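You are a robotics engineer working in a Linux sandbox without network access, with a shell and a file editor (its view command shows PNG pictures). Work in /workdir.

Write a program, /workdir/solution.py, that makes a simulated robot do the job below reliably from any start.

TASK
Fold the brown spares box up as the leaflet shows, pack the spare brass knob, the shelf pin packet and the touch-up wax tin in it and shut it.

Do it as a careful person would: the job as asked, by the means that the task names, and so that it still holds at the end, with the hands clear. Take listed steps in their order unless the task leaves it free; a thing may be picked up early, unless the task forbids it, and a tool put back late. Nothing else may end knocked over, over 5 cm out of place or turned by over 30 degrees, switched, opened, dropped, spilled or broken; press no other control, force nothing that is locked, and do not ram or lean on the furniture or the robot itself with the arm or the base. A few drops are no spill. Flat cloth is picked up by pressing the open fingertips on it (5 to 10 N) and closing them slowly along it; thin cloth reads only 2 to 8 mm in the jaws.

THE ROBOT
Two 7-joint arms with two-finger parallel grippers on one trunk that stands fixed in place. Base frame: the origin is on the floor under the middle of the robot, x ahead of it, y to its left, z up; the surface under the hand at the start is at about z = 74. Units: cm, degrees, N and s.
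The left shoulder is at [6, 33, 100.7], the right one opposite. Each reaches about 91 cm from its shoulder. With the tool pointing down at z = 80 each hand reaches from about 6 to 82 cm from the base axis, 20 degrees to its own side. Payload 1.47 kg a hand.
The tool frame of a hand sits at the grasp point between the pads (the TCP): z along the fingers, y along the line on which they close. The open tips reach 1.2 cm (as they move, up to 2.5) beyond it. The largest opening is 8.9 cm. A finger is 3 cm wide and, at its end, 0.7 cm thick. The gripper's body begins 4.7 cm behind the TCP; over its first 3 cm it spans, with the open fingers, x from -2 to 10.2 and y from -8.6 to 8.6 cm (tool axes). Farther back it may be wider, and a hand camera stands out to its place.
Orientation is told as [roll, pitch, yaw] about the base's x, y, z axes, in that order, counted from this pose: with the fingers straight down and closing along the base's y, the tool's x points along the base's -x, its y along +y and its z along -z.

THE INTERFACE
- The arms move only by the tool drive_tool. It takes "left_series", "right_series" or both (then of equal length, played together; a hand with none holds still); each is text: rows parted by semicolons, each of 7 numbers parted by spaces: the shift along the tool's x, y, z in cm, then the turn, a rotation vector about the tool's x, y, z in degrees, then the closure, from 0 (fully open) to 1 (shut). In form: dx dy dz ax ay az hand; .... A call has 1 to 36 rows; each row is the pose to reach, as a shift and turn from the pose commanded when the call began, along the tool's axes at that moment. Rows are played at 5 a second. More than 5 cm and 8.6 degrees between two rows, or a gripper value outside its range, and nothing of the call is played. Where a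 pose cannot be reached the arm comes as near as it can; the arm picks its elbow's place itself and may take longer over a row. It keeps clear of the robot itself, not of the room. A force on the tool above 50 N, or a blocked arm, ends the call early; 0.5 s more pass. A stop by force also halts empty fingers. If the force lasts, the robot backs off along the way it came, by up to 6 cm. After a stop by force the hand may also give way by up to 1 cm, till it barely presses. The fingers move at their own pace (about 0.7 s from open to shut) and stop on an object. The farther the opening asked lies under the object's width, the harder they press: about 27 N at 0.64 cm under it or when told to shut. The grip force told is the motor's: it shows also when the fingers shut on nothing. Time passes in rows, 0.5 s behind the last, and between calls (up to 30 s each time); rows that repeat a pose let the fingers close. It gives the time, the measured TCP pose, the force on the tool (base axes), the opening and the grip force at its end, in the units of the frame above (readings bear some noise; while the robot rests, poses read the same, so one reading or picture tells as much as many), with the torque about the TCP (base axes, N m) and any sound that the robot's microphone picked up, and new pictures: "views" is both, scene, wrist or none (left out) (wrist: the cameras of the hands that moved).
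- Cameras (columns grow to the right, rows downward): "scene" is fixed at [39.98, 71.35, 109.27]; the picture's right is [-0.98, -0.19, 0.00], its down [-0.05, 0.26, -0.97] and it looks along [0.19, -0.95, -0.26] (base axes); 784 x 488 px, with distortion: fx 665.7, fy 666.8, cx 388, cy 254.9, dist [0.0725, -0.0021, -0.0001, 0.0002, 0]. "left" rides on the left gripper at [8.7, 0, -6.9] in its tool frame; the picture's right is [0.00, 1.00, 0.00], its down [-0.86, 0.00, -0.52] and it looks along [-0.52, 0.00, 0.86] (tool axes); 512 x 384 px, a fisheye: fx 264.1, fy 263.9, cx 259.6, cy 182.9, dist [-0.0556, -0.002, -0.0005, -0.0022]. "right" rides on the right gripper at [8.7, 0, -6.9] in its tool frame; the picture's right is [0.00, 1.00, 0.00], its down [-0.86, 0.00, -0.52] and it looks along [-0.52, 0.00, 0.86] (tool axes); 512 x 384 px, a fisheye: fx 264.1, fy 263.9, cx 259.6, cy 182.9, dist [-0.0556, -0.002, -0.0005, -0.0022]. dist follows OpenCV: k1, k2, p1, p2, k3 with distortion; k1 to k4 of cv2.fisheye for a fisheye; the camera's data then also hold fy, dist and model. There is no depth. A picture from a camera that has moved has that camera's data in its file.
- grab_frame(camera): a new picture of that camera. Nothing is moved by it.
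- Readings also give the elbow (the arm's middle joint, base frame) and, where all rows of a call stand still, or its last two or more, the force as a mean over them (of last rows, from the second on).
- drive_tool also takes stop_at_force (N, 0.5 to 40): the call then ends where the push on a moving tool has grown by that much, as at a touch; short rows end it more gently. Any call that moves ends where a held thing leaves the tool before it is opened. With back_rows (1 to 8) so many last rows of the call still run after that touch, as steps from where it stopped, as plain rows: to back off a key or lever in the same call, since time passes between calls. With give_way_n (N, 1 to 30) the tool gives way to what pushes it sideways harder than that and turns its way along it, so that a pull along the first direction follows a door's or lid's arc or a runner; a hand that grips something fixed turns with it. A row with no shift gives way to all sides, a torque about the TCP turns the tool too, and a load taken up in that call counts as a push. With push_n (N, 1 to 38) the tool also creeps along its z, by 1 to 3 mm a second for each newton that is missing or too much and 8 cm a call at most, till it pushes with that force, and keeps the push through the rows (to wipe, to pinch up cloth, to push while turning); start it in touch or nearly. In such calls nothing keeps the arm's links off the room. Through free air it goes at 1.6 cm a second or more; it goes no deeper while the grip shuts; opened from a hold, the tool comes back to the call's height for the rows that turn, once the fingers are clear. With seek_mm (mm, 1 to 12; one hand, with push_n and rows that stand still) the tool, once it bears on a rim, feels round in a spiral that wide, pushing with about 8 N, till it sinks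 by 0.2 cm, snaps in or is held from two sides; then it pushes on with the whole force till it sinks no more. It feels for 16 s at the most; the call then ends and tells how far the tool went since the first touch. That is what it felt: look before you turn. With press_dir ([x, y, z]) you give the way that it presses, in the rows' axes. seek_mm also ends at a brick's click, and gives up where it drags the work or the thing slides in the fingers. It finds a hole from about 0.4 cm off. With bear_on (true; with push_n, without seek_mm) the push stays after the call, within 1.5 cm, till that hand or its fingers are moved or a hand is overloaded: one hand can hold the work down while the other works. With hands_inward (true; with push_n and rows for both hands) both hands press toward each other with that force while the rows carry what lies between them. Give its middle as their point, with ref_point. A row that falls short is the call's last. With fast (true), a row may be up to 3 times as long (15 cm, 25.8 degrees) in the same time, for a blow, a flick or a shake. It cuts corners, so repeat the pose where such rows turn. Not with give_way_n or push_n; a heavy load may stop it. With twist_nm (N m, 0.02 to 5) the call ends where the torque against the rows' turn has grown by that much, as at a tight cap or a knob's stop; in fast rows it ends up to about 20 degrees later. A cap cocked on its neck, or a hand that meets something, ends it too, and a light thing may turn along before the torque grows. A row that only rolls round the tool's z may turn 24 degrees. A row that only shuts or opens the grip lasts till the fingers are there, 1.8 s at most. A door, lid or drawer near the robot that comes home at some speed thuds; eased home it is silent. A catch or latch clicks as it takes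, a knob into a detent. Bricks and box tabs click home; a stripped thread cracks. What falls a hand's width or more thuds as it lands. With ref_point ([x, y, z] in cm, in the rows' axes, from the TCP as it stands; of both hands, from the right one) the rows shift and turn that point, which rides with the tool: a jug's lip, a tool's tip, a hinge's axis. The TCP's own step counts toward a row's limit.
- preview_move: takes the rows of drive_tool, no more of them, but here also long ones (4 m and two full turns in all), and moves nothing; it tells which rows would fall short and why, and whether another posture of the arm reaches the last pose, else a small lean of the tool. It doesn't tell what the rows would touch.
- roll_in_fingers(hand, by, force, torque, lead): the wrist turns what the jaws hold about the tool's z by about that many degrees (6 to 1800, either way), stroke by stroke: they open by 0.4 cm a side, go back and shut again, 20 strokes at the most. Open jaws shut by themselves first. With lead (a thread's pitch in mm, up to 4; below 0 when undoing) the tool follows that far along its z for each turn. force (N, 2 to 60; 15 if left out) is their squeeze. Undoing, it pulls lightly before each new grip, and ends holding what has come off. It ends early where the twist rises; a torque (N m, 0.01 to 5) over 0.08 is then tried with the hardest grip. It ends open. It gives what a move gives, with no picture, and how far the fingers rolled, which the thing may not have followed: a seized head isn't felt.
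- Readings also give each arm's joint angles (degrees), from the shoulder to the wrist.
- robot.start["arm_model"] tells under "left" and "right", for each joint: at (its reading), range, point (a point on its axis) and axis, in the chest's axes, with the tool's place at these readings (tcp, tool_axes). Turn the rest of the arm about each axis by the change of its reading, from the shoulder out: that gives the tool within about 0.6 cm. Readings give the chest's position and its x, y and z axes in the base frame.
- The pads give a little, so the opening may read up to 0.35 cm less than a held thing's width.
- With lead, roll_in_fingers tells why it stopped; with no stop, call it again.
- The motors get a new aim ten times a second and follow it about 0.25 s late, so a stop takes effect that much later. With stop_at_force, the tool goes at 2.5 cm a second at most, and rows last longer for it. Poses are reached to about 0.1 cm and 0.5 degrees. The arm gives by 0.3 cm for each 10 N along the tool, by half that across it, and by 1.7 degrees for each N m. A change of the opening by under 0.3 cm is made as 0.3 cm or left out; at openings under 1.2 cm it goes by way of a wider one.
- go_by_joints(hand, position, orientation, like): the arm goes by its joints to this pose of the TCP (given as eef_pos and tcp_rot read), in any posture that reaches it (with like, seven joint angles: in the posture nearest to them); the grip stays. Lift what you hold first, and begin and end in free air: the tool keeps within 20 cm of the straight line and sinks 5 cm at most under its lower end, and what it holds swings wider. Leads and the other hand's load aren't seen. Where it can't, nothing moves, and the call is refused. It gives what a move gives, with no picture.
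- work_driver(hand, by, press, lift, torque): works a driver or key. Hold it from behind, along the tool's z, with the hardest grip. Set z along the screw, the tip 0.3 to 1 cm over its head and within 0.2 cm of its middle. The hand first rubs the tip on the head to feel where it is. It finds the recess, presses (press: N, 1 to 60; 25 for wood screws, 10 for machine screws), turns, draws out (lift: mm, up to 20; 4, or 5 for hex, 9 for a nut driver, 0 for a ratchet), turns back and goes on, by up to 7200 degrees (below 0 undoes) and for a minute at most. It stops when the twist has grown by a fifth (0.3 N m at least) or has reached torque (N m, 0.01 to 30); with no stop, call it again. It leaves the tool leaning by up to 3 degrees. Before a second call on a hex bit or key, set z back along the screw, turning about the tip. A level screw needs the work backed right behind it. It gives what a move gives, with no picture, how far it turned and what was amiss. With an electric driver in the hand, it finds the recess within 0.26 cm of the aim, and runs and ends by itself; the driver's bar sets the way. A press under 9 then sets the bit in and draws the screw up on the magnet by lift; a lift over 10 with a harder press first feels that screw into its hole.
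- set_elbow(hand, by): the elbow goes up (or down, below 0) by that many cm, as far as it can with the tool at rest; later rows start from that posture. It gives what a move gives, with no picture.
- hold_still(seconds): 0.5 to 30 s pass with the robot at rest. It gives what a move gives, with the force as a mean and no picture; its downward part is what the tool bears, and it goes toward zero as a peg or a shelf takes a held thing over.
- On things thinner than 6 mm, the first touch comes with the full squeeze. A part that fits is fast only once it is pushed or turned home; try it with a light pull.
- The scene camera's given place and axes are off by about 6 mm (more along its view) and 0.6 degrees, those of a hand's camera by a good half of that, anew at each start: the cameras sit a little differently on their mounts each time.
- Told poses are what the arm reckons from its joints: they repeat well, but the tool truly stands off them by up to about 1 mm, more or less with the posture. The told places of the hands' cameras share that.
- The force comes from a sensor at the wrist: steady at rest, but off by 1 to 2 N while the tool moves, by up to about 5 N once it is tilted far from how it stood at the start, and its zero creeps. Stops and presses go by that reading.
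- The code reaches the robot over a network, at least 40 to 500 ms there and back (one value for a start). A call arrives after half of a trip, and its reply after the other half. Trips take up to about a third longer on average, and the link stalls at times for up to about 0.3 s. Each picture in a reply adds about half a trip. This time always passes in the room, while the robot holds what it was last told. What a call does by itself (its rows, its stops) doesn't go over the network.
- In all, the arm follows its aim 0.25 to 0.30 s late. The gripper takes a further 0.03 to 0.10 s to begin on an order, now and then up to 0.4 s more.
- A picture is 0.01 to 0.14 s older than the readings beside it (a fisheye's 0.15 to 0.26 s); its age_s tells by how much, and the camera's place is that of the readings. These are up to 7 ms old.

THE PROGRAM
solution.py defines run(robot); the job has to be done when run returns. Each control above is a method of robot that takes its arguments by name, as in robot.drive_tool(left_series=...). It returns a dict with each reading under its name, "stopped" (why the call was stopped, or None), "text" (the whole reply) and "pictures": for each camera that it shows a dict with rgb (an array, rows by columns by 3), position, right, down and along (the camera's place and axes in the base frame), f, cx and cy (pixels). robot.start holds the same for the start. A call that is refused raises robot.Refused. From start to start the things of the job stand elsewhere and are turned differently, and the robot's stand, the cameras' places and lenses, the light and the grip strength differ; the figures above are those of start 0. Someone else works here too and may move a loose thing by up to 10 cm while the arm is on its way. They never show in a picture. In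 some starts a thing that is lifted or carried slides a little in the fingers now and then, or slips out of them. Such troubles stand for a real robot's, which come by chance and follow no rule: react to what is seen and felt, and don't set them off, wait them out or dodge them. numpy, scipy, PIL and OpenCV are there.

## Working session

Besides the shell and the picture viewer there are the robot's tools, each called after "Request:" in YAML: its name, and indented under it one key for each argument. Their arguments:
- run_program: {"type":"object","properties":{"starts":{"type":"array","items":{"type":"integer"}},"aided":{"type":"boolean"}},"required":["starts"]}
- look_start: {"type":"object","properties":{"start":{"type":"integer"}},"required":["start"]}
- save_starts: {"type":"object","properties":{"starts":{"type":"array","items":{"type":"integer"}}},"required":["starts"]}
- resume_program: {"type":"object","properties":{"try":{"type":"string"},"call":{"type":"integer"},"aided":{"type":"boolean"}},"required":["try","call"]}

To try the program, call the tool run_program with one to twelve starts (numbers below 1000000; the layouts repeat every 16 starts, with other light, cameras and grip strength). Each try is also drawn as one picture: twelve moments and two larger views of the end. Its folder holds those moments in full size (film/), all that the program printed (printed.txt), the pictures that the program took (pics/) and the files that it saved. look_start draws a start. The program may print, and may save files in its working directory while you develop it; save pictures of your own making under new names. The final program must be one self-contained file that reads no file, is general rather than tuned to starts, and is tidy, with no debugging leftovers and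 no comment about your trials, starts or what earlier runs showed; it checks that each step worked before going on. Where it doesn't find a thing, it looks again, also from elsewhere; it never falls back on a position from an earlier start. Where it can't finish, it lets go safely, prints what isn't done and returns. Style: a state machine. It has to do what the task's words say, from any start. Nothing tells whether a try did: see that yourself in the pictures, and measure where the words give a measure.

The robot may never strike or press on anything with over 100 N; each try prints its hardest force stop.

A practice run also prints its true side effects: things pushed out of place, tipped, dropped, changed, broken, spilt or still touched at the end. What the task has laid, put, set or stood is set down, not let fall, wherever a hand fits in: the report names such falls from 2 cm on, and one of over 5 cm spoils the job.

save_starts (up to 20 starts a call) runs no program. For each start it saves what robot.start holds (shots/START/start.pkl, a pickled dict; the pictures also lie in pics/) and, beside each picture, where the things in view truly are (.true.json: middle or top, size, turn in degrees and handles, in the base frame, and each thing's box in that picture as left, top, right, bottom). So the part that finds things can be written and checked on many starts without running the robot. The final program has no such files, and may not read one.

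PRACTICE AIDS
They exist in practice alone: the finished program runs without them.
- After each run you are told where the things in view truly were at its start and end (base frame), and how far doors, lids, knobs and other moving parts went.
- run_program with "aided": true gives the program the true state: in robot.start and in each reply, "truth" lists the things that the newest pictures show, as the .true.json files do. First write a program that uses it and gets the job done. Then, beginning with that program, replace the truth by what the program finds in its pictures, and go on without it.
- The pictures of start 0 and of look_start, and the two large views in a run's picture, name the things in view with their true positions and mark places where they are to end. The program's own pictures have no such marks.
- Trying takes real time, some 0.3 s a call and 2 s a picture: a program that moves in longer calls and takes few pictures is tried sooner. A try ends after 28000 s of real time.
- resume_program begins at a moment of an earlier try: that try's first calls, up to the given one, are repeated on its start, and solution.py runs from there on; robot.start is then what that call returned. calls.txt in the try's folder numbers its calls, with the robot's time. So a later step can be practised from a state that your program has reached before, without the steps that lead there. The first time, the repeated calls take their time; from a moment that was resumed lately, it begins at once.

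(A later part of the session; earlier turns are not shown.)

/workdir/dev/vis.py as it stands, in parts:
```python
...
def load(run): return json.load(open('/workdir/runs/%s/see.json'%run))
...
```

```bash
cd /workdir && sed -n 441,860p src/5_job.py
```

```text
        R = attitude(90, -18)
        self.let_go()
        self.park('right', R, OPEN)
        self.move('right', self.box.pose([0, 6.9, 11], R, OPEN))
        self.see()
        self.move('right', self.box.pose([0, 6.9, 6.2], R, OPEN))
        self.push('right', -Z, 6, rows=8)
        if self.tip('right')[2] < 3.3:
            raise Setback('the fingers missed the back ears')
        self.work('right', self.box.pose([0, 6.9, self.tip('right')[2] - 0.55], R, 7.9), step=0.2)
        self.push('right', -Z, 10, rows=8, bear_on=True)
        self.log('ears', self.force('right'), self.tip('right'))
        self.grip = ('right', 6.9)
        self.fold = Counter({**self.fold, **dict.fromkeys(SIDES, 91)})

    def rolled(self):
        return self.fold['wall top'] + self.fold['inner wall']

    def roll_front(self):
        """One finger rolls the inner wall over the ears, then the jaws pinch it to the front wall."""
        inner = finger_toward(attitude(180), Y)

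        def by_back(y, z, lean, gap):
            return self.box.pose([0, y, z], attitude(180, lean), gap, inner, dy=0.3 * inner)

        def by_pad(beta, along, lean):
            y, z = front_point(90, beta, along, 68)
            y, z = (y - 0.2, z - 0.15) if beta < 145 else (y, z - 0.3)
            gap = (y - FRONT_HINGE + 0.18) * cos(lean) + max(0, -sin(lean)) * (WALL_TOP - z)
            return self.box.pose([0, y, z], attitude(180, lean), 6 if beta < 110 else gap, inner)

        if self.rolled() > 150 and self.fold['front wall'] > 80:
            return 'seat_tabs'
        self.hold_back_ears()
        self.move('left', by_back(-17.5, 9, 32, 0))
        self.see('front wall', 'wall top')
        bent = self.rolled() - 6
        self.will_bend({'front wall': 85, 'wall top': 73, 'inner wall': 105})
        self.move('left', by_back(-16.5, 5, 32, 0))
        way = [by_back(*front_point(wall, bent, 2.9), 32, 0) for wall in (35, 45, 55, 65)]
        way += [by_back(*front_point(wall, max(bent, beta), along), 32, 6.5) for wall, beta, along in ((82, 15, 3.5), (88, 30, 3.8))]
        self.work('left', way, step=0.8)
        self.work('left', [by_back(*front_point(wall, max(bent, beta), 4), lean, 6.5)
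                           for wall, beta, lean in ((90, 55, 28), (90, 78, 22), (88, 100, 15))], step=0.4, turn_step=3)
        self.log('roll', self.force('left'), truth=1)
        self.work('left', [by_pad(*station) for station in ((105, 3.9, 12), (120, 3.85, 6), (135, 3.85, 0), (148, 3.85, -6),
                                                            (158, 3.85, -12))], step=0.3, turn_step=3)
        for station in ((167, 3.75, -12), (174, 3.6, -12), (180, 3.5, -12), (186, 3.4, -8)):
            self.work('left', [by_pad(*station)] * 2, step=0.3, turn_step=3)
            self.log('roll', station[0], self.force('left'), self.tip('left', inner), self.arms.measured('left').gap, self.arms.reply['left_gripper_force'])
        self.log('rolled', truth=1)
        if self.arms.measured('left').gap > 1.7:
            raise Setback('the inner wall did not come flat to the front wall')
        self.fold['front wall'], self.unseen = 90, []
        return 'seat_tabs'

    def seat_tabs(self):
        """Pinches the double wall flat and strokes down it, which starts the tabs into their slots."""
        def astride(z, gap):
            return self.box.pose([0, (2 * FRONT_HINGE + TOP_HINGE - INNER_HINGE) / 2, z], attitude(180), gap)

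        if self.grip is None:
            self.hold_back_ears()
            self.move('left', [astride(12, 4), astride(7, 4)])
            self.work('left', astride(1.9, 4), step=1.2)
        self.work('left', [astride(1.9, 1.4)] + [astride(1.9, 0.55)] * 4, turn_step=3)
        self.log('pinch', self.force('left'), self.tip('left'), self.arms.measured('left').gap, self.arms.reply['left_gripper_force'], truth=1)
        self.work('left', astride(1.1, 0.55), step=0.2)
        self.log('stroke', self.force('left'), self.tip('left'), self.arms.clicks, truth=1)
        self.work('left', [astride(1.3, 3)] * 2)
        self.arms.rise('left', WALL_TOP + 1.5)
        return 'lock_front'

    def lock_front(self):
        """Presses on the wall top till the inner wall's two tabs have clicked home."""
        self.move('left', [self.box.pose([0, -6.75, WALL_TOP + z], attitude(180)) for z in (1.5, 1.5, 1.5, 0.5)])
        for force in (8, 16, 26):
            self.push('left', -Z, force, rows=8)
            self.log('lock', force, self.force('left'), self.tip('left'), self.arms.clicks)
            if self.arms.clicks >= 2 and force > 10:
                break
        self.arms.rise('left', 12)
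        if self.arms.clicks < 2:
            raise Setback('the tabs did not click home')
        self.fold = Counter({**self.fold, **dict.fromkeys(['front wall', 'wall top', 'inner wall', *SIDES], 90)})
        self.let_go()
        self.park('right', attitude(-90, -20), OPEN)
        self.move('left', self.box.pose([0, -3, 13], attitude(90, 26), 7))
        self.see()
        return 'raise_back'

    # ---- leaflet steps 6 and 7: the back wall, the lid's wings and its flap

    def hold_tray(self):
        self.hold('left', -1, attitude(90, 26), 7)

    def look_at_lid(self, *panels):
        self.move('right', self.box.pose([0, 20, 24], attitude(-90, -15), OPEN))
        self.see(*panels)

    def raise_back(self):
        def under(a):
            r = np.interp(a, [6, 8, 13, 30, 60], [21.2, 20.5, 19.5, 17.5, 16])
            return self.edge_pose(BACK, BACK_HINGE + r * cos(a) + 0.15 * sin(a), 0.15 + r * sin(a),
                                  np.interp(a, [6, 8], [40, 48]))

        self.hold_tray()
        if self.fold['back wall'] < 20:
            self.move('right', self.box.pose([0, 22, 14], attitude(-90), OPEN))
            self.see()
        hinge, along, _ = lid_axes(self.fold['back wall'], self.fold['lid'])
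        self.will_bend({'back wall': 44})
        self.lift_edge('right', BACK, BACK_HINGE, FLAP_EDGE, (hinge + (FLAP_EDGE - LID_HINGE) * along)[2], 4)
        self.work('right', [under(a) for a in [*np.linspace(6.3, 8, 6), *np.linspace(11, 98, 22)]], step=1.2, turn_step=4)
        self.arms.wait(5)
        self.work('right', [under(a) for a in np.linspace(98, 50, 8)], step=2)
        self.move('right', [self.edge_pose(BACK, 25, 13, 48), self.edge_pose(BACK, 27, 24, 40)])
        self.look_at_lid('lid')
        self.expect('back wall', 30)
        return 'crease_wings'

    def crease_wings(self):
        self.hold_tray()
        for sx in (FAR, NEAR):
            name = wing_name(sx)
            if self.fold[name] < 36:
                self.will_bend({name: 53})
                self.twist_wing(sx)
                self.look_at_lid()
                self.expect(name, 36)
        return 'crease_flap'

    def twist_wing(self, sx):
        """Takes a wing by its faces and turns it about its crease."""
        hinge, along, inward = lid_axes(self.fold['back wall'] + self.fold['lid'] + 9, 3)

        def at(a, gap, back=0.0, slant=17):
            out = cos(a) * sx * X + sin(a) * inward
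            R = tool_axes(sx * (sin(slant) * along - cos(slant) * out), -(cos(slant) * along + sin(slant) * out))
            return self.box.pose(hinge + sx * WING_HINGE * X + (9.4 + back) * along + 2.4 * out, R)._replace(gap=gap)

        self.move('right', [at(0, OPEN, 9, 0), at(0, OPEN, 3)])
        self.move('right', at(0, OPEN))
        self.work('right', [at(0, gap) for gap in (7, 5, 3, 1.5, 0, 0)] + [at(a, 0) for a in np.linspace(5, 105, 21)])
        self.move('right', [at(a, 0) for a in np.linspace(98, 55, 7)] + [at(55, 3)] * 2 + [at(55, 3, 4), at(40, 3, 10, 0)])

    def crease_flap(self):
        """Takes the lid's flap by its faces and turns it about its crease."""
        rest = self.fold['back wall'] + self.fold['lid'] + 2

        def at(wall, a, gap, back=0.0):
            hinge, along, inward = lid_axes(wall, 3)
            out = cos(a) * along + sin(a) * inward
            R = tool_axes(sin(15) * out - cos(15) * X, -cos(15) * out - sin(15) * X)
            return self.box.pose(hinge + LID_LENGTH * along + (1.2 + back) * out, R)._replace(gap=gap)

        self.hold_tray()
        self.will_bend({'lid flap': 48})
        self.move('right', at(rest + 7, 0, OPEN, 5))
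        self.move('right', at(rest, 0, OPEN))
        self.work('right', [at(rest, 0, gap) for gap in (7, 5, 3, 1.5, 0, 0)]
                  + [at(rest - 0.1 * a, a, 0) for a in np.linspace(5, 98, 21)])
        self.move('right', [at(rest, a, 0) for a in np.linspace(92, 55, 7)] + [at(rest, 55, 3)] * 2 + [at(rest, 55, 3, 7)])
        self.look_at_lid()
        self.expect('lid flap', 30)
        self.park('right', attitude(-90, -25), OPEN)
        self.let_go()
        return 'pack'

    # ---- packing

    def pack(self):
        """Packs the next spare; one that leaves the fingers no room has to wait for its neighbour."""
        waiting = [name for name in SPARES if name not in self.packed]
        if not waiting:
            self.arms.rise('left', 11)
            self.park('left', attitude(45, 28), 0)
            return 'close_wings'
        name = next((name for name in waiting if name not in self.eyes.spares
                     or self.plan_grasp(name, self.eyes.spares[name]).room > 0), waiting[0])
        self.look_for(name)
        if not self.is_packed(name):
            grasp = self.pick(name)
            try:
                self.see()
                self.set_down(name, grasp, in_box=not grasp.nod)
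            except Setback:
                if self.holding():
                    self.set_down(name, grasp, in_box=False)
                raise
            self.look_for(name)
        if self.is_packed(name):
            self.packed.append(name)
        elif len(self.grasps[name]) > 4:
            raise Setback(f'the {name} is not in the box')
        return 'pack'

    def is_packed(self, name):
        """In its spot, which is clear of the flap and the wings; after many tries, anywhere in the box."""
        place = self.box.from_base(self.eyes.spares[name].origin)[:2]
        inside = np.all(np.abs(place) < [SIDE_HINGE, EAR_HINGE]) and len(self.grasps[name]) > 3
        return inside or np.linalg.norm(place - SPARES[name].spot) < 1.3

    def plan_grasp(self, name, place):
        """How the hand is best turned to take a spare: with room for the fingers, and straight
        down where the arm reaches that far."""
        spare = SPARES[name]
        around = [footprint(frame, *SPARES[other][:2]) for other, frame in self.eyes.spares.items() if other != name]
        around += [footprint(self.eyes.dish, *DISH, hollow=True)] if self.eyes.dish else []
        around = np.vstack(around + [footprint(self.box, 2 * SIDE_HINGE + 0.5, 2 * BACK_HINGE + 0.5, hollow=True)])
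        away = np.degrees(np.arctan2(*(place.origin - SHOULDER['left'])[1::-1]))
        if spare.width < spare.length:
            ways = [(place.yaw + 90 * k, spare[1 - k % 2]) for k in range(4)]
        else:
            ways = [(heading, spare.width) for heading in range(0, 360, 10)]
        choices = []
        for (heading, width), nod in product(ways, (0, 12, 24, 36, 45)):
            R, half = turn(Z, heading) @ attitude(0, 0, -nod), width / 2 + 2
            room = clearance(around, Frame(place.x, place.y, heading), (-FINGER_HALF, FINGER_HALF), (-half, half))
            twist = abs(wrap(heading - away + 40))
            cost = (max(0, wrist_reach('left', place.origin - R[:, 2], R) - self.REACH) + nod / 60 + (nod > 0) / 2
                    + twist / 400 + 5 * (twist > 115) + (width - spare.width) / 5 - min(room, 0.8)
                    + sum(abs(wrap(heading - tried.heading, 180)) < 25 for tried in self.grasps[name]) / 3)
            choices.append((cost, Grasp(R, heading, nod, width, room)))
        return min(choices, key=lambda choice: choice[0])[1]

    def over(self, place, grasp, z, gap):
        return Frame(place.x, place.y, 0).pose(z * Z, grasp.R, gap)

    def look_for(self, name):
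        """Looks where a spare was last seen, and then around the table."""
        places = [self.eyes.spares.get(name), self.eyes.dish]
        places += [Frame(*self.box.to_base([x, y, 0])[:2], 0) for x, y in ((0, -16), (0, -2), (12, -24), (-12, -28), (0, -40))]
        for k, place in enumerate(filter(None, places)):
            if k or np.linalg.norm(self.arms.tip('left') - place.origin - 11 * Z) > 3:
                if self.arms.tip('left')[2] < TABLE_Z + 10:
                    self.arms.rise('left', 11)
                self.move('left', self.over(place, self.plan_grasp(name, place), 18 if k else 12, OPEN))
            if name in self.eyes.find_spares(self.eyes.view('left')):
                self.log('found', name, self.eyes.spares[name])
                return
        raise Setback(f'the {name} was not found')

    def holding(self):
        return self.arms.aim['left'].gap < 0.6 < self.arms.measured('left').gap - 0.3

    def pick(self, name):
        """Brings the fingers over a spare till it shows where they are, and takes it up."""
        arms = self.arms
        for _ in range(4):
            place = self.eyes.spares[name]
            grasp = self.plan_grasp(name, place)
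            slant = FINGER_HALF * sin(grasp.nod)
            self.move('left', self.over(place, grasp, 6.3 + slant, OPEN))
            if name not in self.eyes.find_spares(self.eyes.view('left')):
                self.look_for(name)
            elif np.linalg.norm(self.eyes.spares[name].origin - place.origin) < 0.8:
                break
        place, low, opening = self.eyes.spares[name], DISH_FLOOR + 0.15 + slant, grasp.width + 1.7
        self.log('pick', name, place, grasp[1:])
        self.grasps[name].append(grasp)
        self.move('left', self.over(place, grasp, 5.6 + slant, opening))
        if arms.drive({'left': self.over(place, grasp, low, opening)}, step=0.5, stop_at_force=4):
            low = arms.tip('left')[2] - TABLE_Z + 0.15
            if low - slant > SPARES[name].height - 0.2:
                raise Setback(f'the fingers met something beside the {name}')
        closing = [self.over(place, grasp, low, gap) for gap in grasp.width + np.array([1.2, 0.6, 0])]
        self.work('left', closing + [closing[-1]._replace(gap=0.4)] * 3)
        self.log('grip', low, arms.measured('left').gap, arms.reply['left_gripper_force'], self.force('left'))
        self.work('left', arms.shifted('left', (2.3 if list(SPARES)[0] in self.packed + [name] else 3.1) * Z), step=0.8, carrying=True)
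        if not self.holding():
            raise Setback(f'the {name} is not in the fingers')
        return grasp

    def set_down(self, name, grasp, in_box):
        """Carries a spare low over the table and sets it into its spot in the box; or else in front
        of the box, where it can be taken again from straight above."""
        spare, arms, held = SPARES[name], self.arms, self.arms.aim['left']
        R = self.box.axes.T @ held.R if grasp.nod else attitude(spare.hand_yaw)
        low, clear = 0.15 + FINGER_HALF * sin(grasp.nod), WALL_TOP + 1
        (_, y, z), porch = self.tip('left'), (spare.spot[0], -13.5)
        spot = spare.spot if in_box else porch

        def at(place, z):
            return self.box.pose([*place, z], R, grasp.width)._replace(gap=held.gap)

        height = z if y < -11 else max(z, clear + low)
        way = [arms.shifted('left', (height - z) * Z)]
        way += [at(porch, height)] if y < -11 or not in_box else []
        way += [at(porch, clear + low)] if y < -11 and in_box else []
        way += [at(spot, clear + low)] if in_box else []
        try:
            self.work('left', way, step=2.5, carrying=True)
            arms.drive({'left': at(spot, low + CARD * in_box - 0.2)}, step=0.45, stop_at_force=3.5, carrying=True)
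        finally:
            self.eyes.spares[name] = Frame(*arms.tip('left')[:2], 0)
        self.log('set', self.tip('left'), self.force('left'), arms.measured('left').gap)
        if not self.holding():
            raise Setback(f'the {name} slipped out of the fingers')
        if in_box and self.tip('left')[2] > 2.2:
            arms.rise('left', clear + low + 1)
            raise Setback(f'the {name} met something on its way into the box')
        gap = arms.measured('left').gap
        self.work('left', [arms.shifted('left', 0 * Z, gap + more) for more in (0, 0.6, 1.2, 1.5)])
        self.work('left', arms.shifted('left', 5 * Z), step=1.7)
        self.move('left', arms.shifted('left', (11 - self.tip('left')[2]) * Z, OPEN))

    # ---- leaflet step 8: shutting the lid

    def lid_hand(self, back, lid, along, slope, gap=OPEN, off=0.0):
        """The right hand with one fingertip on the lid's back and the other beside the far wing."""
        hinge, u, inward = lid_axes(back, lid)
        roll = np.degrees(np.arcsin(2.5 / (gap + 0.2)))
        R = tool_axes(np.array([0, cos(slope), -sin(slope)]),
                      cos(roll) * np.array([0, -sin(slope), -cos(slope)]) + sin(roll) * X)
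        finger = finger_toward(R, X)
        return self.box.pose(hinge + along * u - (CARD / 2 + off) * inward - 2.2 * X, R, gap, finger,
                             -FINGER_HALF, 0.2 * finger)

    def close_wings(self):
        """Brings the lid over the tray, and lowers it with both wings pressed inside the side walls."""
        def stop_hand(x, y, z):
            R = attitude(0, 28)
            return self.box.pose([x, y, z], R, dy=SHUT_HALF * finger_toward(R, Y))

        def wing_hand(slope, x):
            hinge, along, inward = lid_axes(90, 90 - slope)
            return self.box.pose(hinge + 8.5 * along + 2 * inward + x * X, attitude(0, 25, 12), dx=-FINGER_HALF)

        def both(slopes, xs, gaps):
            stations = np.column_stack(np.broadcast_arrays(slopes, xs, gaps))
            self.arms.work({'left': [wing_hand(a, x) for a, x, _ in stations],
                            'right': [self.lid_hand(90, 90 - a, 10, a, gap) for a, _, gap in stations]})
            self.log('lid', stations[-1], self.force('left'), self.force('right'), truth=1)

        if self.fold['lid'] > 52:
            return 'tuck_flap'
        self.move('left', stop_hand(-2, -11, 12))
        self.see('back wall')
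        back, lid = self.fold['back wall'], self.fold['lid']
        self.will_bend({'back wall': 90, 'lid': 60})
        self.move('left', stop_hand(-2, -8.5, 4.5))
        self.work('left', stop_hand(-2, -7.4, 4.5), step=0.4)
        self.move('right', [self.lid_hand(back + 11, lid, 24, 35, off=3), self.lid_hand(back - 2, lid, 18, 50, off=3),
                            self.lid_hand(back - 2, lid, 11.8, 50, off=2)])
        self.work('right', [self.lid_hand(*station, 50) for station in np.linspace((back, lid, 11.8), (90, max(11, lid), 10.9), 8)], step=1.2)
        self.work('right', [self.lid_hand(90, a, along, min(50, 90 - a))
                            for a, along in np.linspace((max(11, lid), 10.9), (44, 10), 8)], step=0.8)
        self.work('left', stop_hand(-2, -9.5, 4.5), step=0.5)
        self.move('left', [stop_hand(10, -12, 8), wing_hand(46, 12)])
        both(46, np.linspace(11, 7.9, 7), np.linspace(OPEN, 5.9, 7))
        for x, gap in ((7.5, 5.3), (7.3, 4.9)):
            both([46] * 3, x, gap)
            both(np.linspace(44, 35, 6), x, gap)
            if self.force('right')[2] < 7:
                break
        else:
            raise Setback('a wing stands on its side wall')
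        both(np.linspace(33, 25, 5), np.linspace(x, 7.6, 5), np.linspace(gap, 5.6, 5))
        both(25, np.linspace(8, 11, 6), np.linspace(6.1, OPEN, 6))
        self.arms.travel({'left': self.arms.shifted('left', self.box.axes @ [0, -5, 8]),
                          'right': self.arms.shifted('right', self.box.axes @ [0, 4, 6])})
        self.fold, self.unseen = Counter({**self.fold, **dict.fromkeys(WINGS, 88)}), ['lid']
        self.move('left', self.box.pose([0, -15, 15], attitude(90, 30), OPEN))
        self.see()
        self.expect('lid', 52)
        return 'tuck_flap'

    def tuck_flap(self):
        """Bends the flap in and lowers the lid, while the right fingers back the box."""
        def backing(y, z):
            return self.box.pose([0, y, z], attitude(90, -28), 7, dx=-FINGER_HALF)

        def straddle(slope, flap, off=0.0, lift=0.0):
            hinge, along, inward = lid_axes(90, 90 - slope)
            down, inside = cos(flap) * along + sin(flap) * inward, cos(flap) * inward - sin(flap) * along
            on_lid = hinge + 10.3 * along - (CARD / 2 + lift) * inward
            on_flap = hinge + LID_LENGTH * along + 2.4 * down - CARD / 2 * inside
            span = on_lid - on_flap
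            R = tool_axes(-X, np.cross(unit(span), X))
            finger = finger_toward(R, -span)
            return self.box.pose(on_flap + (0.15 - off) * R[:, 2], R, np.linalg.norm(span) - 0.2, finger, dy=0.1 * finger)

        slope, flap = 90 - self.fold['lid'], 45
        self.will_bend({'lid': 90})
        self.move('right', backing(11, 12))
        self.move('right', backing(9.5, 4.2))
        self.work('right', backing(BACK_HINGE + 0.05, 4.2), step=0.4)
        if slope > 17:
            self.move('left', straddle(slope, flap, 4, 1.5))
            self.move('left', straddle(slope, flap, 0.5, 1.5))
            self.work('left', [straddle(slope - 4 * t, flap + (107 - flap) * t, 0, 1.5 * (1 - t))
                               for t in np.linspace(0, 1, 12)], step=0.6)
            self.log('folded', self.force('left'), self.force('right'), truth=1)
            self.work('left', [straddle(a, 107) for a in np.linspace(slope - 4, 13, 10)], step=0.6)
            self.log('in', self.force('left'), self.force('right'), truth=1)
            self.work('left', [straddle(13, 85), straddle(13, 85, 4)], step=1)
        self.fold['lid flap'] = 89
        self.move('left', self.box.pose([0, -5.8, 10.5], attitude(90)))
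        self.work('left', self.box.pose([0, -5.8, WALL_TOP + 0.3], attitude(90)), step=0.6)
        self.push('left', -Z, 12, rows=8)
        self.log('pressed', self.force('left'), self.force('right'), self.tip('left'), truth=1)
        self.work('right', backing(9.5, 4.2), step=0.5)
        self.arms.rise('left', 12)
        self.move('right', backing(13, 14))
        self.move('left', self.box.pose([0, -12, 14], attitude(90, 30), OPEN))
        self.see()
        self.expect('lid', 86)
        self.park('left')
        self.park('right')
        return None


def run(robot):
    Job(robot).run()
```

```bash
cd /workdir && cat dev/hooks.py dev/x.py dev/truth_eyes.py dev/dry.py dev/kin.py dev/vis.py
```

```text
LOG=open('log.txt','w')
def _fmt(v):
    if isinstance(v,np.ndarray): return '('+' '.join('%.2f'%x for x in v)+')'
    return '%.2f'%v if isinstance(v,(float,np.floating)) else str(v)
def _log(self,*a,truth=0):
    t=''
    if truth and DETAIL: self.eyes.tr.grab('scene'); t=self.eyes.tr.text()
    print(*map(_fmt,a),t,file=LOG,flush=True)
Job.log=_log
DETAIL=True
class Spy:
    def __init__(s,r): s._r=r; s.n=0; s.start=r.start; s.Refused=r.Refused; s.lo={h:np.full(7,999.) for h in HANDS}; s.hi={h:np.full(7,-999.) for h in HANDS}; s.q={}
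    def __getattr__(s,k):
        f=getattr(s._r,k)
        def g(**kw):
            r=f(**kw); s.n+=1
            ex=[l for l in r['text'].split('\n') if l.strip() and not l.startswith(('left_','right_','chest','clock','taken','left joints','right joints'))]
            if ex and k!="grab_frame": print("   >>",s.n,k,[e[:110] for e in ex],file=LOG,flush=True)
            for h in HANDS:
                if h+'_joint angles' in r: q=np.array(r[h+'_joint angles']); s.lo[h]=np.minimum(s.lo[h],q); s.hi[h]=np.maximum(s.hi[h],q); s.q[h]=q
            s.clock=r.get('clock',0)
            return r
        return g
def drive_states(job,robot,state,until=None):
    JOB[0]=job; fails=Counter()
    while state and state!=until:
        STATE[0]=state; print('==',state,'call',robot.n,'t',getattr(robot,'clock',0),time.strftime('%H:%M:%S'),file=LOG,flush=True)
        try: nxt=getattr(job,state)()
        except Setback as e:
            print('FAILED',state,'call',robot.n,e); print('FAILED',e,file=LOG,flush=True); fails[state]+=1
            if fails[state]>=2 or state in('close_wings','tuck_flap','roll_front'): return
            job.retreat(); nxt=state; job.eyes.tr.grab('scene'); job.fold=Counter(job.eyes.tr.fold)
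        for h in HANDS: print('   q',h,robot.lo[h].round().astype(int),robot.hi[h].round().astype(int),file=LOG,flush=True); robot.lo[h][:]=999; robot.hi[h][:]=-999
        state=nxt
    print('done',job.eyes.tr.text())
def resumed(robot,grip=None):
    job=JOB[0]=Job(robot); tr=job.eyes.tr
    for c in ('scene','left','right'): tr.grab(c)
    job.box=tr.box; job.fold=Counter(tr.fold); job.grip=grip
    for h in HANDS:
        if not grip or grip[0]!=h: job.arms.settle(h)
    job.log('resumed',tr.text()); return job
def run(robot):
    robot=Spy(robot); drive_states(Job(robot),robot,'survey')
# ---- development stand-in for the vision: the truth
import json, time
np.set_printoptions(precision=2, suppress=True)
TN={'right side':'near side','left side':'far side','right front ear':'near front ear','left front ear':'far front ear','right back ear':'near back ear','left back ear':'far back ear','right lid wing':'near wing','left lid wing':'far wing'}
AB=lambda n:''.join(w[0] for w in n.split()).upper() if n not in('far wing','front wall') else {'far wing':'FWg','front wall':'FW'}[n]
class Truth:
    def __init__(s,robot): s.robot=robot; s.T={}; s.fold={}; s.box=None; s.take(robot.start)
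    def take(s,r):
        new={t['name']:t for t in r.get('truth',[]) or []}; s.T.update(new)
        for n,t in new.items():
            if 'now' in t: k=n.replace('brown spares box ',''); s.fold[TN.get(k,k)]=t['now']
        if 'brown spares box' in new:
            b=new['brown spares box']; c=np.array(b['centre'][:2]); yaw=b['yaw']%360
            ref={'right side':(8.15,0),'left side':(-8.15,0),'front wall':(0,-7.17),'back wall':(0,7.16)}
            P=[((0,0),c)]+[(v,np.array(new['brown spares box '+k]['pivot'][:2])) for k,v in ref.items() if 'brown spares box '+k in new]
            if s.fold.get('back wall',0)<1 and 'brown spares box lid flap' in new and abs(s.fold.get('lid',0))<1: P.append(((0,25.25),np.array(new['brown spares box lid flap']['pivot'][:2])))
            a=np.array([p[0] for p in P],float); w=np.array([p[1] for p in P])
            if len(P)>=3:
                a0,w0=a-a.mean(0),w-w.mean(0); y=np.degrees(np.arctan2((a0[:,0]*w0[:,1]-a0[:,1]*w0[:,0]).sum(),(a0*w0).sum()))%360
                yaw=float(np.clip(y,yaw-0.5,yaw+0.5)); c=w.mean(0)-turn(Z,yaw)[:2,:2]@a.mean(0)
            s.box=Frame(c[0],c[1],yaw); s.tilt=b['tilt']
    def grab(s,cam):
        r=s.robot.grab_frame(camera=cam); s.take(r); return r
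    def text(s): return ' '.join('%s=%d'%(AB(k),round(v)) for k,v in sorted(s.fold.items()) if abs(v)>=1.5)+' box=(%.1f %.1f %.1f)'%(s.box.x,s.box.y,s.box.yaw)
class Eyes:
    def __init__(s,robot): s.robot=robot; s.tr=Truth(robot); s.n=0; s.records=[]
    def shot(s,kind,hands,**kw):
        pics=[s.tr.grab(h)['pictures'][h] for h in hands]
        s.n+=1
        np.savez_compressed('see%03d.npz'%s.n,**{h:p['rgb'] for h,p in zip(hands,pics)}) if SAVE else None
        s.records.append(dict(n=s.n,kind=kind,state=STATE[0],cams={h:{k:(np.asarray(v).tolist() if k!='model' else v) for k,v in p.items() if k!='rgb'} for h,p in zip(hands,pics)},box=[s.tr.box.x,s.tr.box.y,s.tr.box.yaw],fold=dict(s.tr.fold),
            things={k:v for k,v in s.tr.T.items() if not k.startswith('brown')},poses={h:[np.asarray(x).tolist() for x in JOB[0].arms.measured(h)] for h in HANDS},**kw))
        json.dump(s.records,open('see.json','w'))
    @property
    def last_seen(s): return {n:(np.array(s.tr.T[n]['centre']),s.tr.T[n]['yaw']) for n in SPARES}
    def view(s,h): s.shot('calib',[h])
    def find_blank(s): s.shot('survey',HANDS); return s.tr.box
    def calibrate(s,views,box): return s.tr.box
    def fit_box(s,hands,box,fold,panels):
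        s.shot('fit',hands,prior=[box.x,box.y,box.yaw],prior_fold=dict(fold),panels=list(panels))
        for p in panels: fold[p]=s.tr.fold[p]
        JOB[0].log('  see',s.tr.text()); return s.tr.box
    def find_spare(s,n): s.shot('spare',['left'],name=n); return s.last_seen[n]
    def clear_heading(s,n):
        L=s.last_seen; d=min((L[m][0]-L[n][0] for m in L if m!=n),key=np.linalg.norm); return np.degrees(np.arctan2(d[1],d[0]))
    def plan_slide(s,box):
        from scipy.spatial import cKDTree
        edge=EDGES[int(np.argmin([np.hypot(box.x-a,box.y-b) for a,b,_ in EDGES]))][2]
        L=s.last_seen; P=np.array([L[n][0][:2] for n in L]); v=np.linalg.svd(P-P.mean(0))[2][0]; D=Frame(*P.mean(0),np.degrees(np.arctan2(v[1],v[0]))+90); pts=D.to_base([(x,y,0) for x in np.linspace(-5.5,5.5,12) for y in np.linspace(-12.5,12.5,26)])
        x=max(min(51,edge+19),edge+10)
        for y in np.arange(-6,-30,-1.):
            g=Frame(x,y,180+float(np.interp(x,[47,56],[8,0])*np.interp(y,[-20,-6],[0,1]))); q=g.from_base(pts)
            if not ((q[:,1]>-23.5)&(abs(q[:,0])<5)|(q[:,1]>-19.5)&(abs(q[:,0])<15)).any(): break
        q=box.from_base(pts); best=None
        for a in ((10.4,EAR_END),(0,FRONT_EDGE),(-10.4,EAR_END)):
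            cl=np.hypot(np.maximum(abs(q[:,0]-a[0])-0.6,0),np.maximum(abs(q[:,1]-a[1]+2)-2,0)).min()
            sc=min(cl,2)+0.01*a[0]
            if best is None or sc>best[0]: best=(sc,a)
        a=best[1]; return g,{'left':a,'right':(float(np.clip(a[0],-4,4)),FLAP_EDGE)}
EDGES=[(60.2,-16.4,43),(45.5,-24.7,28.5),(63.5,-9.5,38),(57.3,-7,43),(59.5,-12.4,38),(53.1,1.3,33),(65,-4.3,43),(64.2,-5.4,43),(48.3,-14.8,29),(64.3,-5.3,48),(48.2,-5.3,33),(52,-18.9,38),(49.3,-12.8,34),(54.3,-2.6,28),(62.2,-2.1,43),(58.6,-8.9,43)]
SAVE=True; STATE=['']; JOB=[None]
import sys,pickle,numpy as np
src=''.join(open('/workdir/src/'+f).read() for f in ('1_head.py','2_arms.py','3_box.py'))
exec(src)
STATE=['']
def spheres(p,R,gap):
    L=[(0,s*(gap/2+0.4),z,r) for s in(-1,1) for z,r in((0,1.4),(-2.5,1.7))]+[(0,s*(gap/2*0.6+3.6),-5.5,2.1) for s in(-1,1)]+[(0,s*2,-9,4.2) for s in (-1,1)]+[(0,0,z,4.8) for z in(-13,-17,-21,-25)]+[(8.7,0,-7.5,2.4),(6,0,-11,2),(9.5,0,-10.5,2)]
    L=np.array(L,float); return p+L[:,:3]@R.T,L[:,3]
class Fake:
    Refused=RuntimeError
    def __init__(s):
        s.P={'left':Pose(np.array([43,17,100.]),TOOL_DOWN,OPEN),'right':Pose(np.array([43,-17,100.]),TOOL_DOWN,OPEN)}; s.stat={}; s.start=s.rep(); s.calls=0; s.rows=0
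    def rep(s,text=''):
        r={'stopped':None,'text':text}
        for h,(p,R,g) in s.P.items():
            f=np.zeros(3)
            if STATE[0]=="slide_blank" and p[2]<77: f=JOB[0].box.axes@Y*(-7 if h=="left" else 7)
            if STATE[0]=="start_sides" and p[2]<81 and abs(JOB[0].box.from_base(p)[0])<14.6: f=JOB[0].box.axes@X*(26 if h=='left' else -26)
            if STATE[0]=='pack' and g<4.6: g+=0.7
            r.update({h+'_eef_pos':p,h+'_tcp_rot':Rotation.from_matrix(R@TOOL_DOWN).as_euler('xyz',degrees=True),h+'_finger_gap':g,h+'_ft_force':f,h+'_gripper_force':20})
        return r
    def check(s):
        st=s.stat.setdefault(STATE[0],dict(clear=99,lo=[99,99],hi=[0,0],low=99))
        (a,ra),(b,rb)=[spheres(*s.P[h]) for h in HANDS]
        D=(np.linalg.norm(a[:,None]-b[None],axis=-1)-ra[:,None]-rb[None]); d=D.min()
        if d<st['clear']: st['clear']=d; st['at']=s.calls; i,k=np.unravel_index(D.argmin(),D.shape); st['pair']=(int(i),int(k),JOB[0].box.from_base(a[i]).round().tolist(),JOB[0].box.from_base(b[k]).round().tolist()) if JOB[0].box else None
        st['low']=min(st['low'],(a[4:,2]-ra[4:]).min()-74,(b[4:,2]-rb[4:]).min()-74)
        for i,h in enumerate(HANDS):
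            w=wrist_reach(h,*s.P[h][:2]); st['lo'][i]=min(st['lo'][i],w); st['hi'][i]=max(st['hi'][i],w)
    def drive_tool(s,left_series=None,right_series=None,**kw):
        s.calls+=1; P0=dict(s.P); S={h:np.array([r.split() for r in t.split(';')],float) for h,t in(('left',left_series),('right',right_series)) if t}
        for i in range(len(next(iter(S.values())))):
            s.rows+=1
            for h,rows in S.items():
                r=rows[i]; p=P0[h].p+P0[h].R@r[:3]; R=P0[h].R@Rotation.from_rotvec(r[3:6],degrees=True).as_matrix()
                assert np.linalg.norm(p-s.P[h].p)<5 and angle_between(R,s.P[h].R)<8.6,(STATE,h,angle_between(R,s.P[h].R))
                s.P[h]=Pose(p,R,np.interp(r[6],[0,.25,.5,.75,.9,1],[OPEN,6.69,4.4,2.21,.8,0]))
            s.check()
        return s.rep('click, click' if STATE[0]=='lock_front' else '')
    def go_by_joints(s,**k): return s.rep()
    def hold_still(s,**k): return s.rep()
class Eyes:
    def __init__(s,r): s.last_seen={n:(np.array([55+7*i,20,75.]),100.) for i,n in enumerate(SPARES)}
    def find_blank(s): return Frame(*START)
    def plan_slide(s,b): return Frame(*GOAL),{'left':(10.4,EAR_END),'right':(4,FLAP_EDGE)}
    def fit_box(s,h,box,f,p): return box
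    def view(s,h): pass
    def calibrate(s,v,b): return b
    def clear_heading(s,n): return 0.
    def find_spare(s,n):
        if JOB[0].box.from_base(JOB[0].arms.tip('left'))[1]>-6: s.last_seen[n]=(JOB[0].box.to_base([0,0,1]),0.)
        return s.last_seen[n]
exec(open('/workdir/src/5_job.py').read()); Job.log=lambda *a,**k:None
JOB=[None]
def dry(start,goal,verbose=True):
    global START,GOAL; START,GOAL=start,goal; STATE[0]=''
    r=Fake(); j=JOB[0]=Job(r); st='survey'
    while st: STATE[0]=st; st=getattr(j,st)()
    if verbose:
        for k,v in r.stat.items(): print('%-16s clear %.1f (call %d) low %.1f reach L %.0f-%.0f R %.0f-%.0f'%(k,v['clear'],v['at'],v['low'],v['lo'][0],v['hi'][0],v['lo'][1],v['hi'][1]),v['pair'] if v['clear']<5 else '')
        print(r.calls,'calls',r.rows,'rows')
    return r.stat
if __name__=='__main__':
    dry((60,-10,170),(50,-12,184))
    for g in ((47,-8,184),(47,-18,184),(47,-8,192),(54,-20,184),(58,-6,184),(58,-6,178),(53,-20,180)):
        S=dry(g,g,False); S.pop('pack'); print(g,[(f,i,k,round(float(S[k][f][i]),1)) for f,fn in(('lo',min),('hi',max)) for i in(0,1) for k in [fn(S,key=lambda k:S[k][f][i])]])
import numpy as np, pickle
from scipy.spatial.transform import Rotation as Rot
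from scipy.optimize import least_squares
exec(open('/workdir/dev/base2.py').read())
S=pickle.load(open('/workdir/shots/8/start.pkl','rb'))
def fk(h,q,pts=False):
    m=S['arm_model'][h]; R=np.eye(3); t=np.zeros(3); P=[]
    for a,p,ax,x in zip(m['at'],m['point'],m['axis'],q):
        p=np.array(p); P.append(R@p+t)
        r=Rot.from_rotvec(np.array(ax)/np.linalg.norm(ax)*np.radians(x-a)).as_matrix()
        t=R@(p-r@p)+t; R=R@r
    c=np.array([0,0,100.7])
    out=(R@np.array(m['tcp'])+t+c, R@np.array(m['tool_axes']).T)
    return out+(np.array(P)+c,) if pts else out
def ik(h,p,R,like,w=0.002):
    m=S['arm_model'][h]; lo,hi=np.array(m['range']).T
    def f(q):
        a,B=fk(h,q); return np.r_[a-p,Rot.from_matrix(B@R.T).as_rotvec(degrees=True)*0.3,w*(q-like)]
    r=least_squares(f,np.clip(like,lo+1,hi-1),bounds=(lo,hi))
    return r.x,np.linalg.norm(r.fun[:6])
if __name__=='__main__':
    b=Bot.__new__(Bot)
    for c in ([48,-15],[61,-15]):
      b.frame(c,180)
      for h,tip,O,j7 in (('left',[12,-4,1],ori(-90),130),('left',[-13,-4,1],ori(-90),130),('left',[-13,-11,1],ori(90),-50),('left',[14,0,0],ori(0,25),-140),('left',[0,-18,0],ori(0,25),-140),
                  ('right',[-14,0,0],ori(0,-25),-140),('right',[0,10,0],ori(0,-25),-140),('right',[-13,11,1],ori(90),100),('right',[13,11,1],ori(90),100),('right',[-13,11,1],ori(-90),-70)):
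        p,R,_=b.pose(tip,O); q,e=ik(h,p,R,np.array([0,40,30,90,0,60,j7.real],float))
        print(c,h,tip,np.round(split(R,h)),np.round(q),round(e,2),np.round(fk(h,q,1)[2][3]))
import json,glob,time,sys
exec(''.join(open('/workdir/src/'+f).read() for f in ('1_head.py','2_arms.py','3_box.py','4a_fit.py')))
import os
if os.path.exists('/workdir/src/4b_eyes.py'): exec(open('/workdir/src/4b_eyes.py').read())
np.set_printoptions(precision=2,suppress=True,linewidth=200)
def load(run): return json.load(open('/workdir/runs/%s/see.json'%run))
def datas(run,r):
    z=np.load('/workdir/runs/%s/see%03d.npz'%(run,r['n'])); return {h:dict(c,rgb=z[h]) for h,c in r['cams'].items()}
def pics(run,r,mounts=None): return [Picture(h,d,(mounts or {}).get(h,np.zeros(6))) for h,d in datas(run,r).items()]
def overlay(p,box,fold,k=2,mask=False):
    im=cv2.resize(p.rgb[...,::-1],None,fx=k,fy=k,interpolation=cv2.INTER_CUBIC).copy()
    if mask: im[cv2.resize(p.usable,None,fx=k,fy=k)<0.5,0]=200
    e=Edges(p,box,fold)
    for u,v in p.project(e.points(place_panels(box,fold))): cv2.circle(im,(int(round((u+.5)*k-.5)),int(round((v+.5)*k-.5))),1,(0,255,0),-1)
    return im
import pickle
def shot(k):
    st=pickle.load(open('/workdir/shots/%d/start.pkl'%k,'rb')); T={}
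    for n in ('left','right','scene'):
        for t in json.load(open(f'/workdir/shots/{k}/pics/000_{n}.true.json'))['things']: T[t['name']]=t
    return st,T
EDGE=[43,28.5,38,43,38,33,43,43,29,48,33,38,34,28,43,43]
```

```bash
cd /workdir && ls runs | tail -12; ls runs/043_start1 | head -20; ls runs/043_start1/pics | head; cat runs/043_start1/pics/$(ls runs/043_start1/pics | grep json | sed -n 3p) | head -c 900; echo; df -h /workdir | tail -1; du -sh runs; cat dev/t5.py; python -c "
import json;d=json.load(open('shots/0/pics/000_scene.true.json'))
for t in d['things']: print({k:v for k,v in t.items() if k not in ('box',)})" | cut -c1-260 | head -30
```

```text
040_start0
040_start10
040_start4
041_start10
041_start4
042_start1
043_start1
043_start13
043_start14
043_start5
043_start6
043_start9
calls.txt
film
film.png
log.txt
pics
printed.txt
see.json
see001.npz
see002.npz
see003.npz
see004.npz
see005.npz
see006.npz
see007.npz
see008.npz
see009.npz
see010.npz
see011.npz
see012.npz
see013.npz
000_left.json
000_left.png
000_right.json
000_right.png
000_scene.json
000_scene.png
005_left.json
005_left.png
006_right.json
006_right.png
{"position": [0.75, -91.09, 115.9], "right": [0.8157, -0.5785, 0.0], "down": [-0.1974, -0.2783, -0.94], "along": [0.5437, 0.7668, -0.3412], "f": 665.7, "cx": 388.0, "cy": 254.9, "fy": 666.8, "dist": [0.0725, -0.0021, -0.0001, 0.0002, 0], "model": "radial", "age_s": 0.085}
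/dev/vda        252G  2.5G   79G   3% /
1.1G	runs
exec(open('/workdir/dev/vis.py').read())
def mounts_of(run):
    R=[r for r in load(run) if r['kind']=='calib']; P=[p for r in R for p in pics(run,r)]
    M={h:np.zeros(6) for h in HANDS}; refine(P,Frame(*R[0]['box']),Counter(),{},(6,3,1.5,1.2),M); return M
AB=lambda n:''.join(w[0] for w in n.split()).upper() if n!='far wing' else 'FWg'
if __name__=='__main__':
  for run in sys.argv[1:]:
    M=mounts_of(run); fold=Counter()
    for r in load(run):
        if r['kind']!='fit' or r['n']<int(os.environ.get('N',0)): continue
        r['panels']=[n for n in r['panels'] if n!='inner wall']
        P=pics(run,r,M); t=time.time(); tb=Frame(*r['box']); tf=Counter(r['fold'])
        pf=Counter(r['prior_fold']); pb=Frame(*r['prior'])
        C=search(P,pb,pf,10,np.arange(-20,21,2)); t1=time.time()-t
        b,f,q=fit(P,C[0],pf,r['panels'])
        e=lambda b:np.array([*tb.from_base(b.origin)[:2],b.yaw-tb.yaw])
        print(r['n'],r['state'][:12],'prior',e(pb).round(1),'srch',e(C[0]).round(1),'fit',e(b),'q %.2f'%q,' '.join('%s%s %d/%d'%(AB(n),'*'*(n in r['panels']),f[n],tf[n]) for n in PANELS if n in r['panels'] or abs(f[n]-tf[n])>4),'%.1f %.1fs'%(t1,time.time()-t))
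{'name': 'brown spares box', 'centre': [60.2, -16.4, 74.1], 'size': [16.3, 14.3, 0.3], 'yaw': 159.0, 'tilt': 0, 'foot_top_z': [74.0, 74.3]}
{'name': 'spare brass knob', 'centre': [55.8, 15.2, 75.8], 'size': [3.1, 2.9, 2.8], 'yaw': -113.0, 'tilt': 0, 'foot_top_z': [74.4, 77.2]}
{'name': 'brown spares box inside', 'top': [60.2, -16.6, 74.3], 'size': [13.6, 10.6], 'yaw': 159.0}
{'name': 'shelf pin packet', 'centre': [63.0, 12.1, 75.3], 'size': [5.0, 3.4, 1.8], 'yaw': -107.0, 'tilt': 0, 'foot_top_z': [74.4, 76.2]}
{'name': 'touch-up wax tin', 'centre': [70.2, 9.1, 75.3], 'size': [4.5, 4.5, 1.9], 'yaw': -113.0, 'tilt': 0, 'foot_top_z': [74.4, 76.3]}
{'name': 'brown spares box right back ear', 'centre': [47.0, -21.6, 74.1], 'handles': [[46.7, -23.7, 74.1]], 'moves': 'turns', 'axis': [-0.94, 0.35, 0.0], 'pivot': [47.9, -19.1, 74.1], 'now': 0.0, 'shut_open': [90.0, 0.0]}
{'name': 'brown spares box right side', 'centre': [50.3, -12.7, 74.1], 'moves': 'turns', 'axis': [0.35, 0.94, 0.0], 'pivot': [52.6, -13.6, 74.1], 'now': -0.0, 'shut_open': [90.0, 0.0]}
{'name': 'spares dish', 'centre': [63.0, 12.1, 74.7], 'size': [11.0, 25.0, 1.4], 'yaw': -113.0, 'tilt': 0, 'foot_top_z': [74.0, 75.4]}
{'name': 'brown spares box right lid wing', 'centre': [44.7, -30.8, 74.1], 'handles': [[43.0, -31.3, 74.1]], 'moves': 'turns', 'axis': [0.35, 0.94, 0.0], 'pivot': [46.5, -31.2, 74.1], 'now': 0.0, 'shut_open': [90.0, 0.0]}
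{'name': 'brown spares box right front ear', 'centre': [53.8, -3.6, 74.1], 'handles': [[55.0, -1.6, 74.1]], 'moves': 'turns', 'axis': [0.94, -0.35, 0.0], 'pivot': [52.7, -6.3, 74.1], 'now': -0.0, 'shut_open': [90.0, 0.0]}
{'name': 'brown spares box back wall', 'centre': [56.8, -25.4, 74.1], 'moves': 'turns', 'axis': [-0.94, 0.35, 0.0], 'pivot': [57.7, -23.1, 74.1], 'now': -0.0, 'shut_open': [90.0, 0.0]}
{'name': 'brown spares box lid', 'centre': [53.7, -33.9, 74.1], 'moves': 'turns', 'axis': [-0.94, 0.35, 0.0], 'pivot': [56.0, -27.6, 74.1], 'now': -0.0, 'shut_open': [90.0, 0.0]}
{'name': 'brown spares box front wall', 'centre': [63.6, -7.5, 74.1], 'moves': 'turns', 'axis': [0.94, -0.35, 0.0], 'pivot': [62.7, -9.7, 74.1], 'now': -0.0, 'shut_open': [90.0, 0.0]}
{'name': 'brown spares box inner wall', 'centre': [65.5, -2.4, 74.1], 'handles': [[66.0, -0.9, 74.1]], 'moves': 'turns', 'axis': [0.94, -0.35, 0.0], 'pivot': [64.7, -4.6, 74.1], 'now': 0.0, 'shut_open': [90.0, 0.0]}
{'name': 'brown spares box wall top', 'centre': [64.6, -4.9, 74.1], 'moves': 'turns', 'axis': [0.94, -0.35, 0.0], 'pivot': [64.4, -5.2, 74.1], 'now': -0.0, 'shut_open': [90.0, 0.0]}
{'name': 'brown spares box lid flap', 'centre': [50.6, -41.9, 74.1], 'handles': [[50.2, -43.1, 74.1]], 'moves': 'turns', 'axis': [-0.94, 0.35, 0.0], 'pivot': [51.3, -40.1, 74.1], 'now': 0.0, 'shut_open': [90.0, 0.0]}
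```

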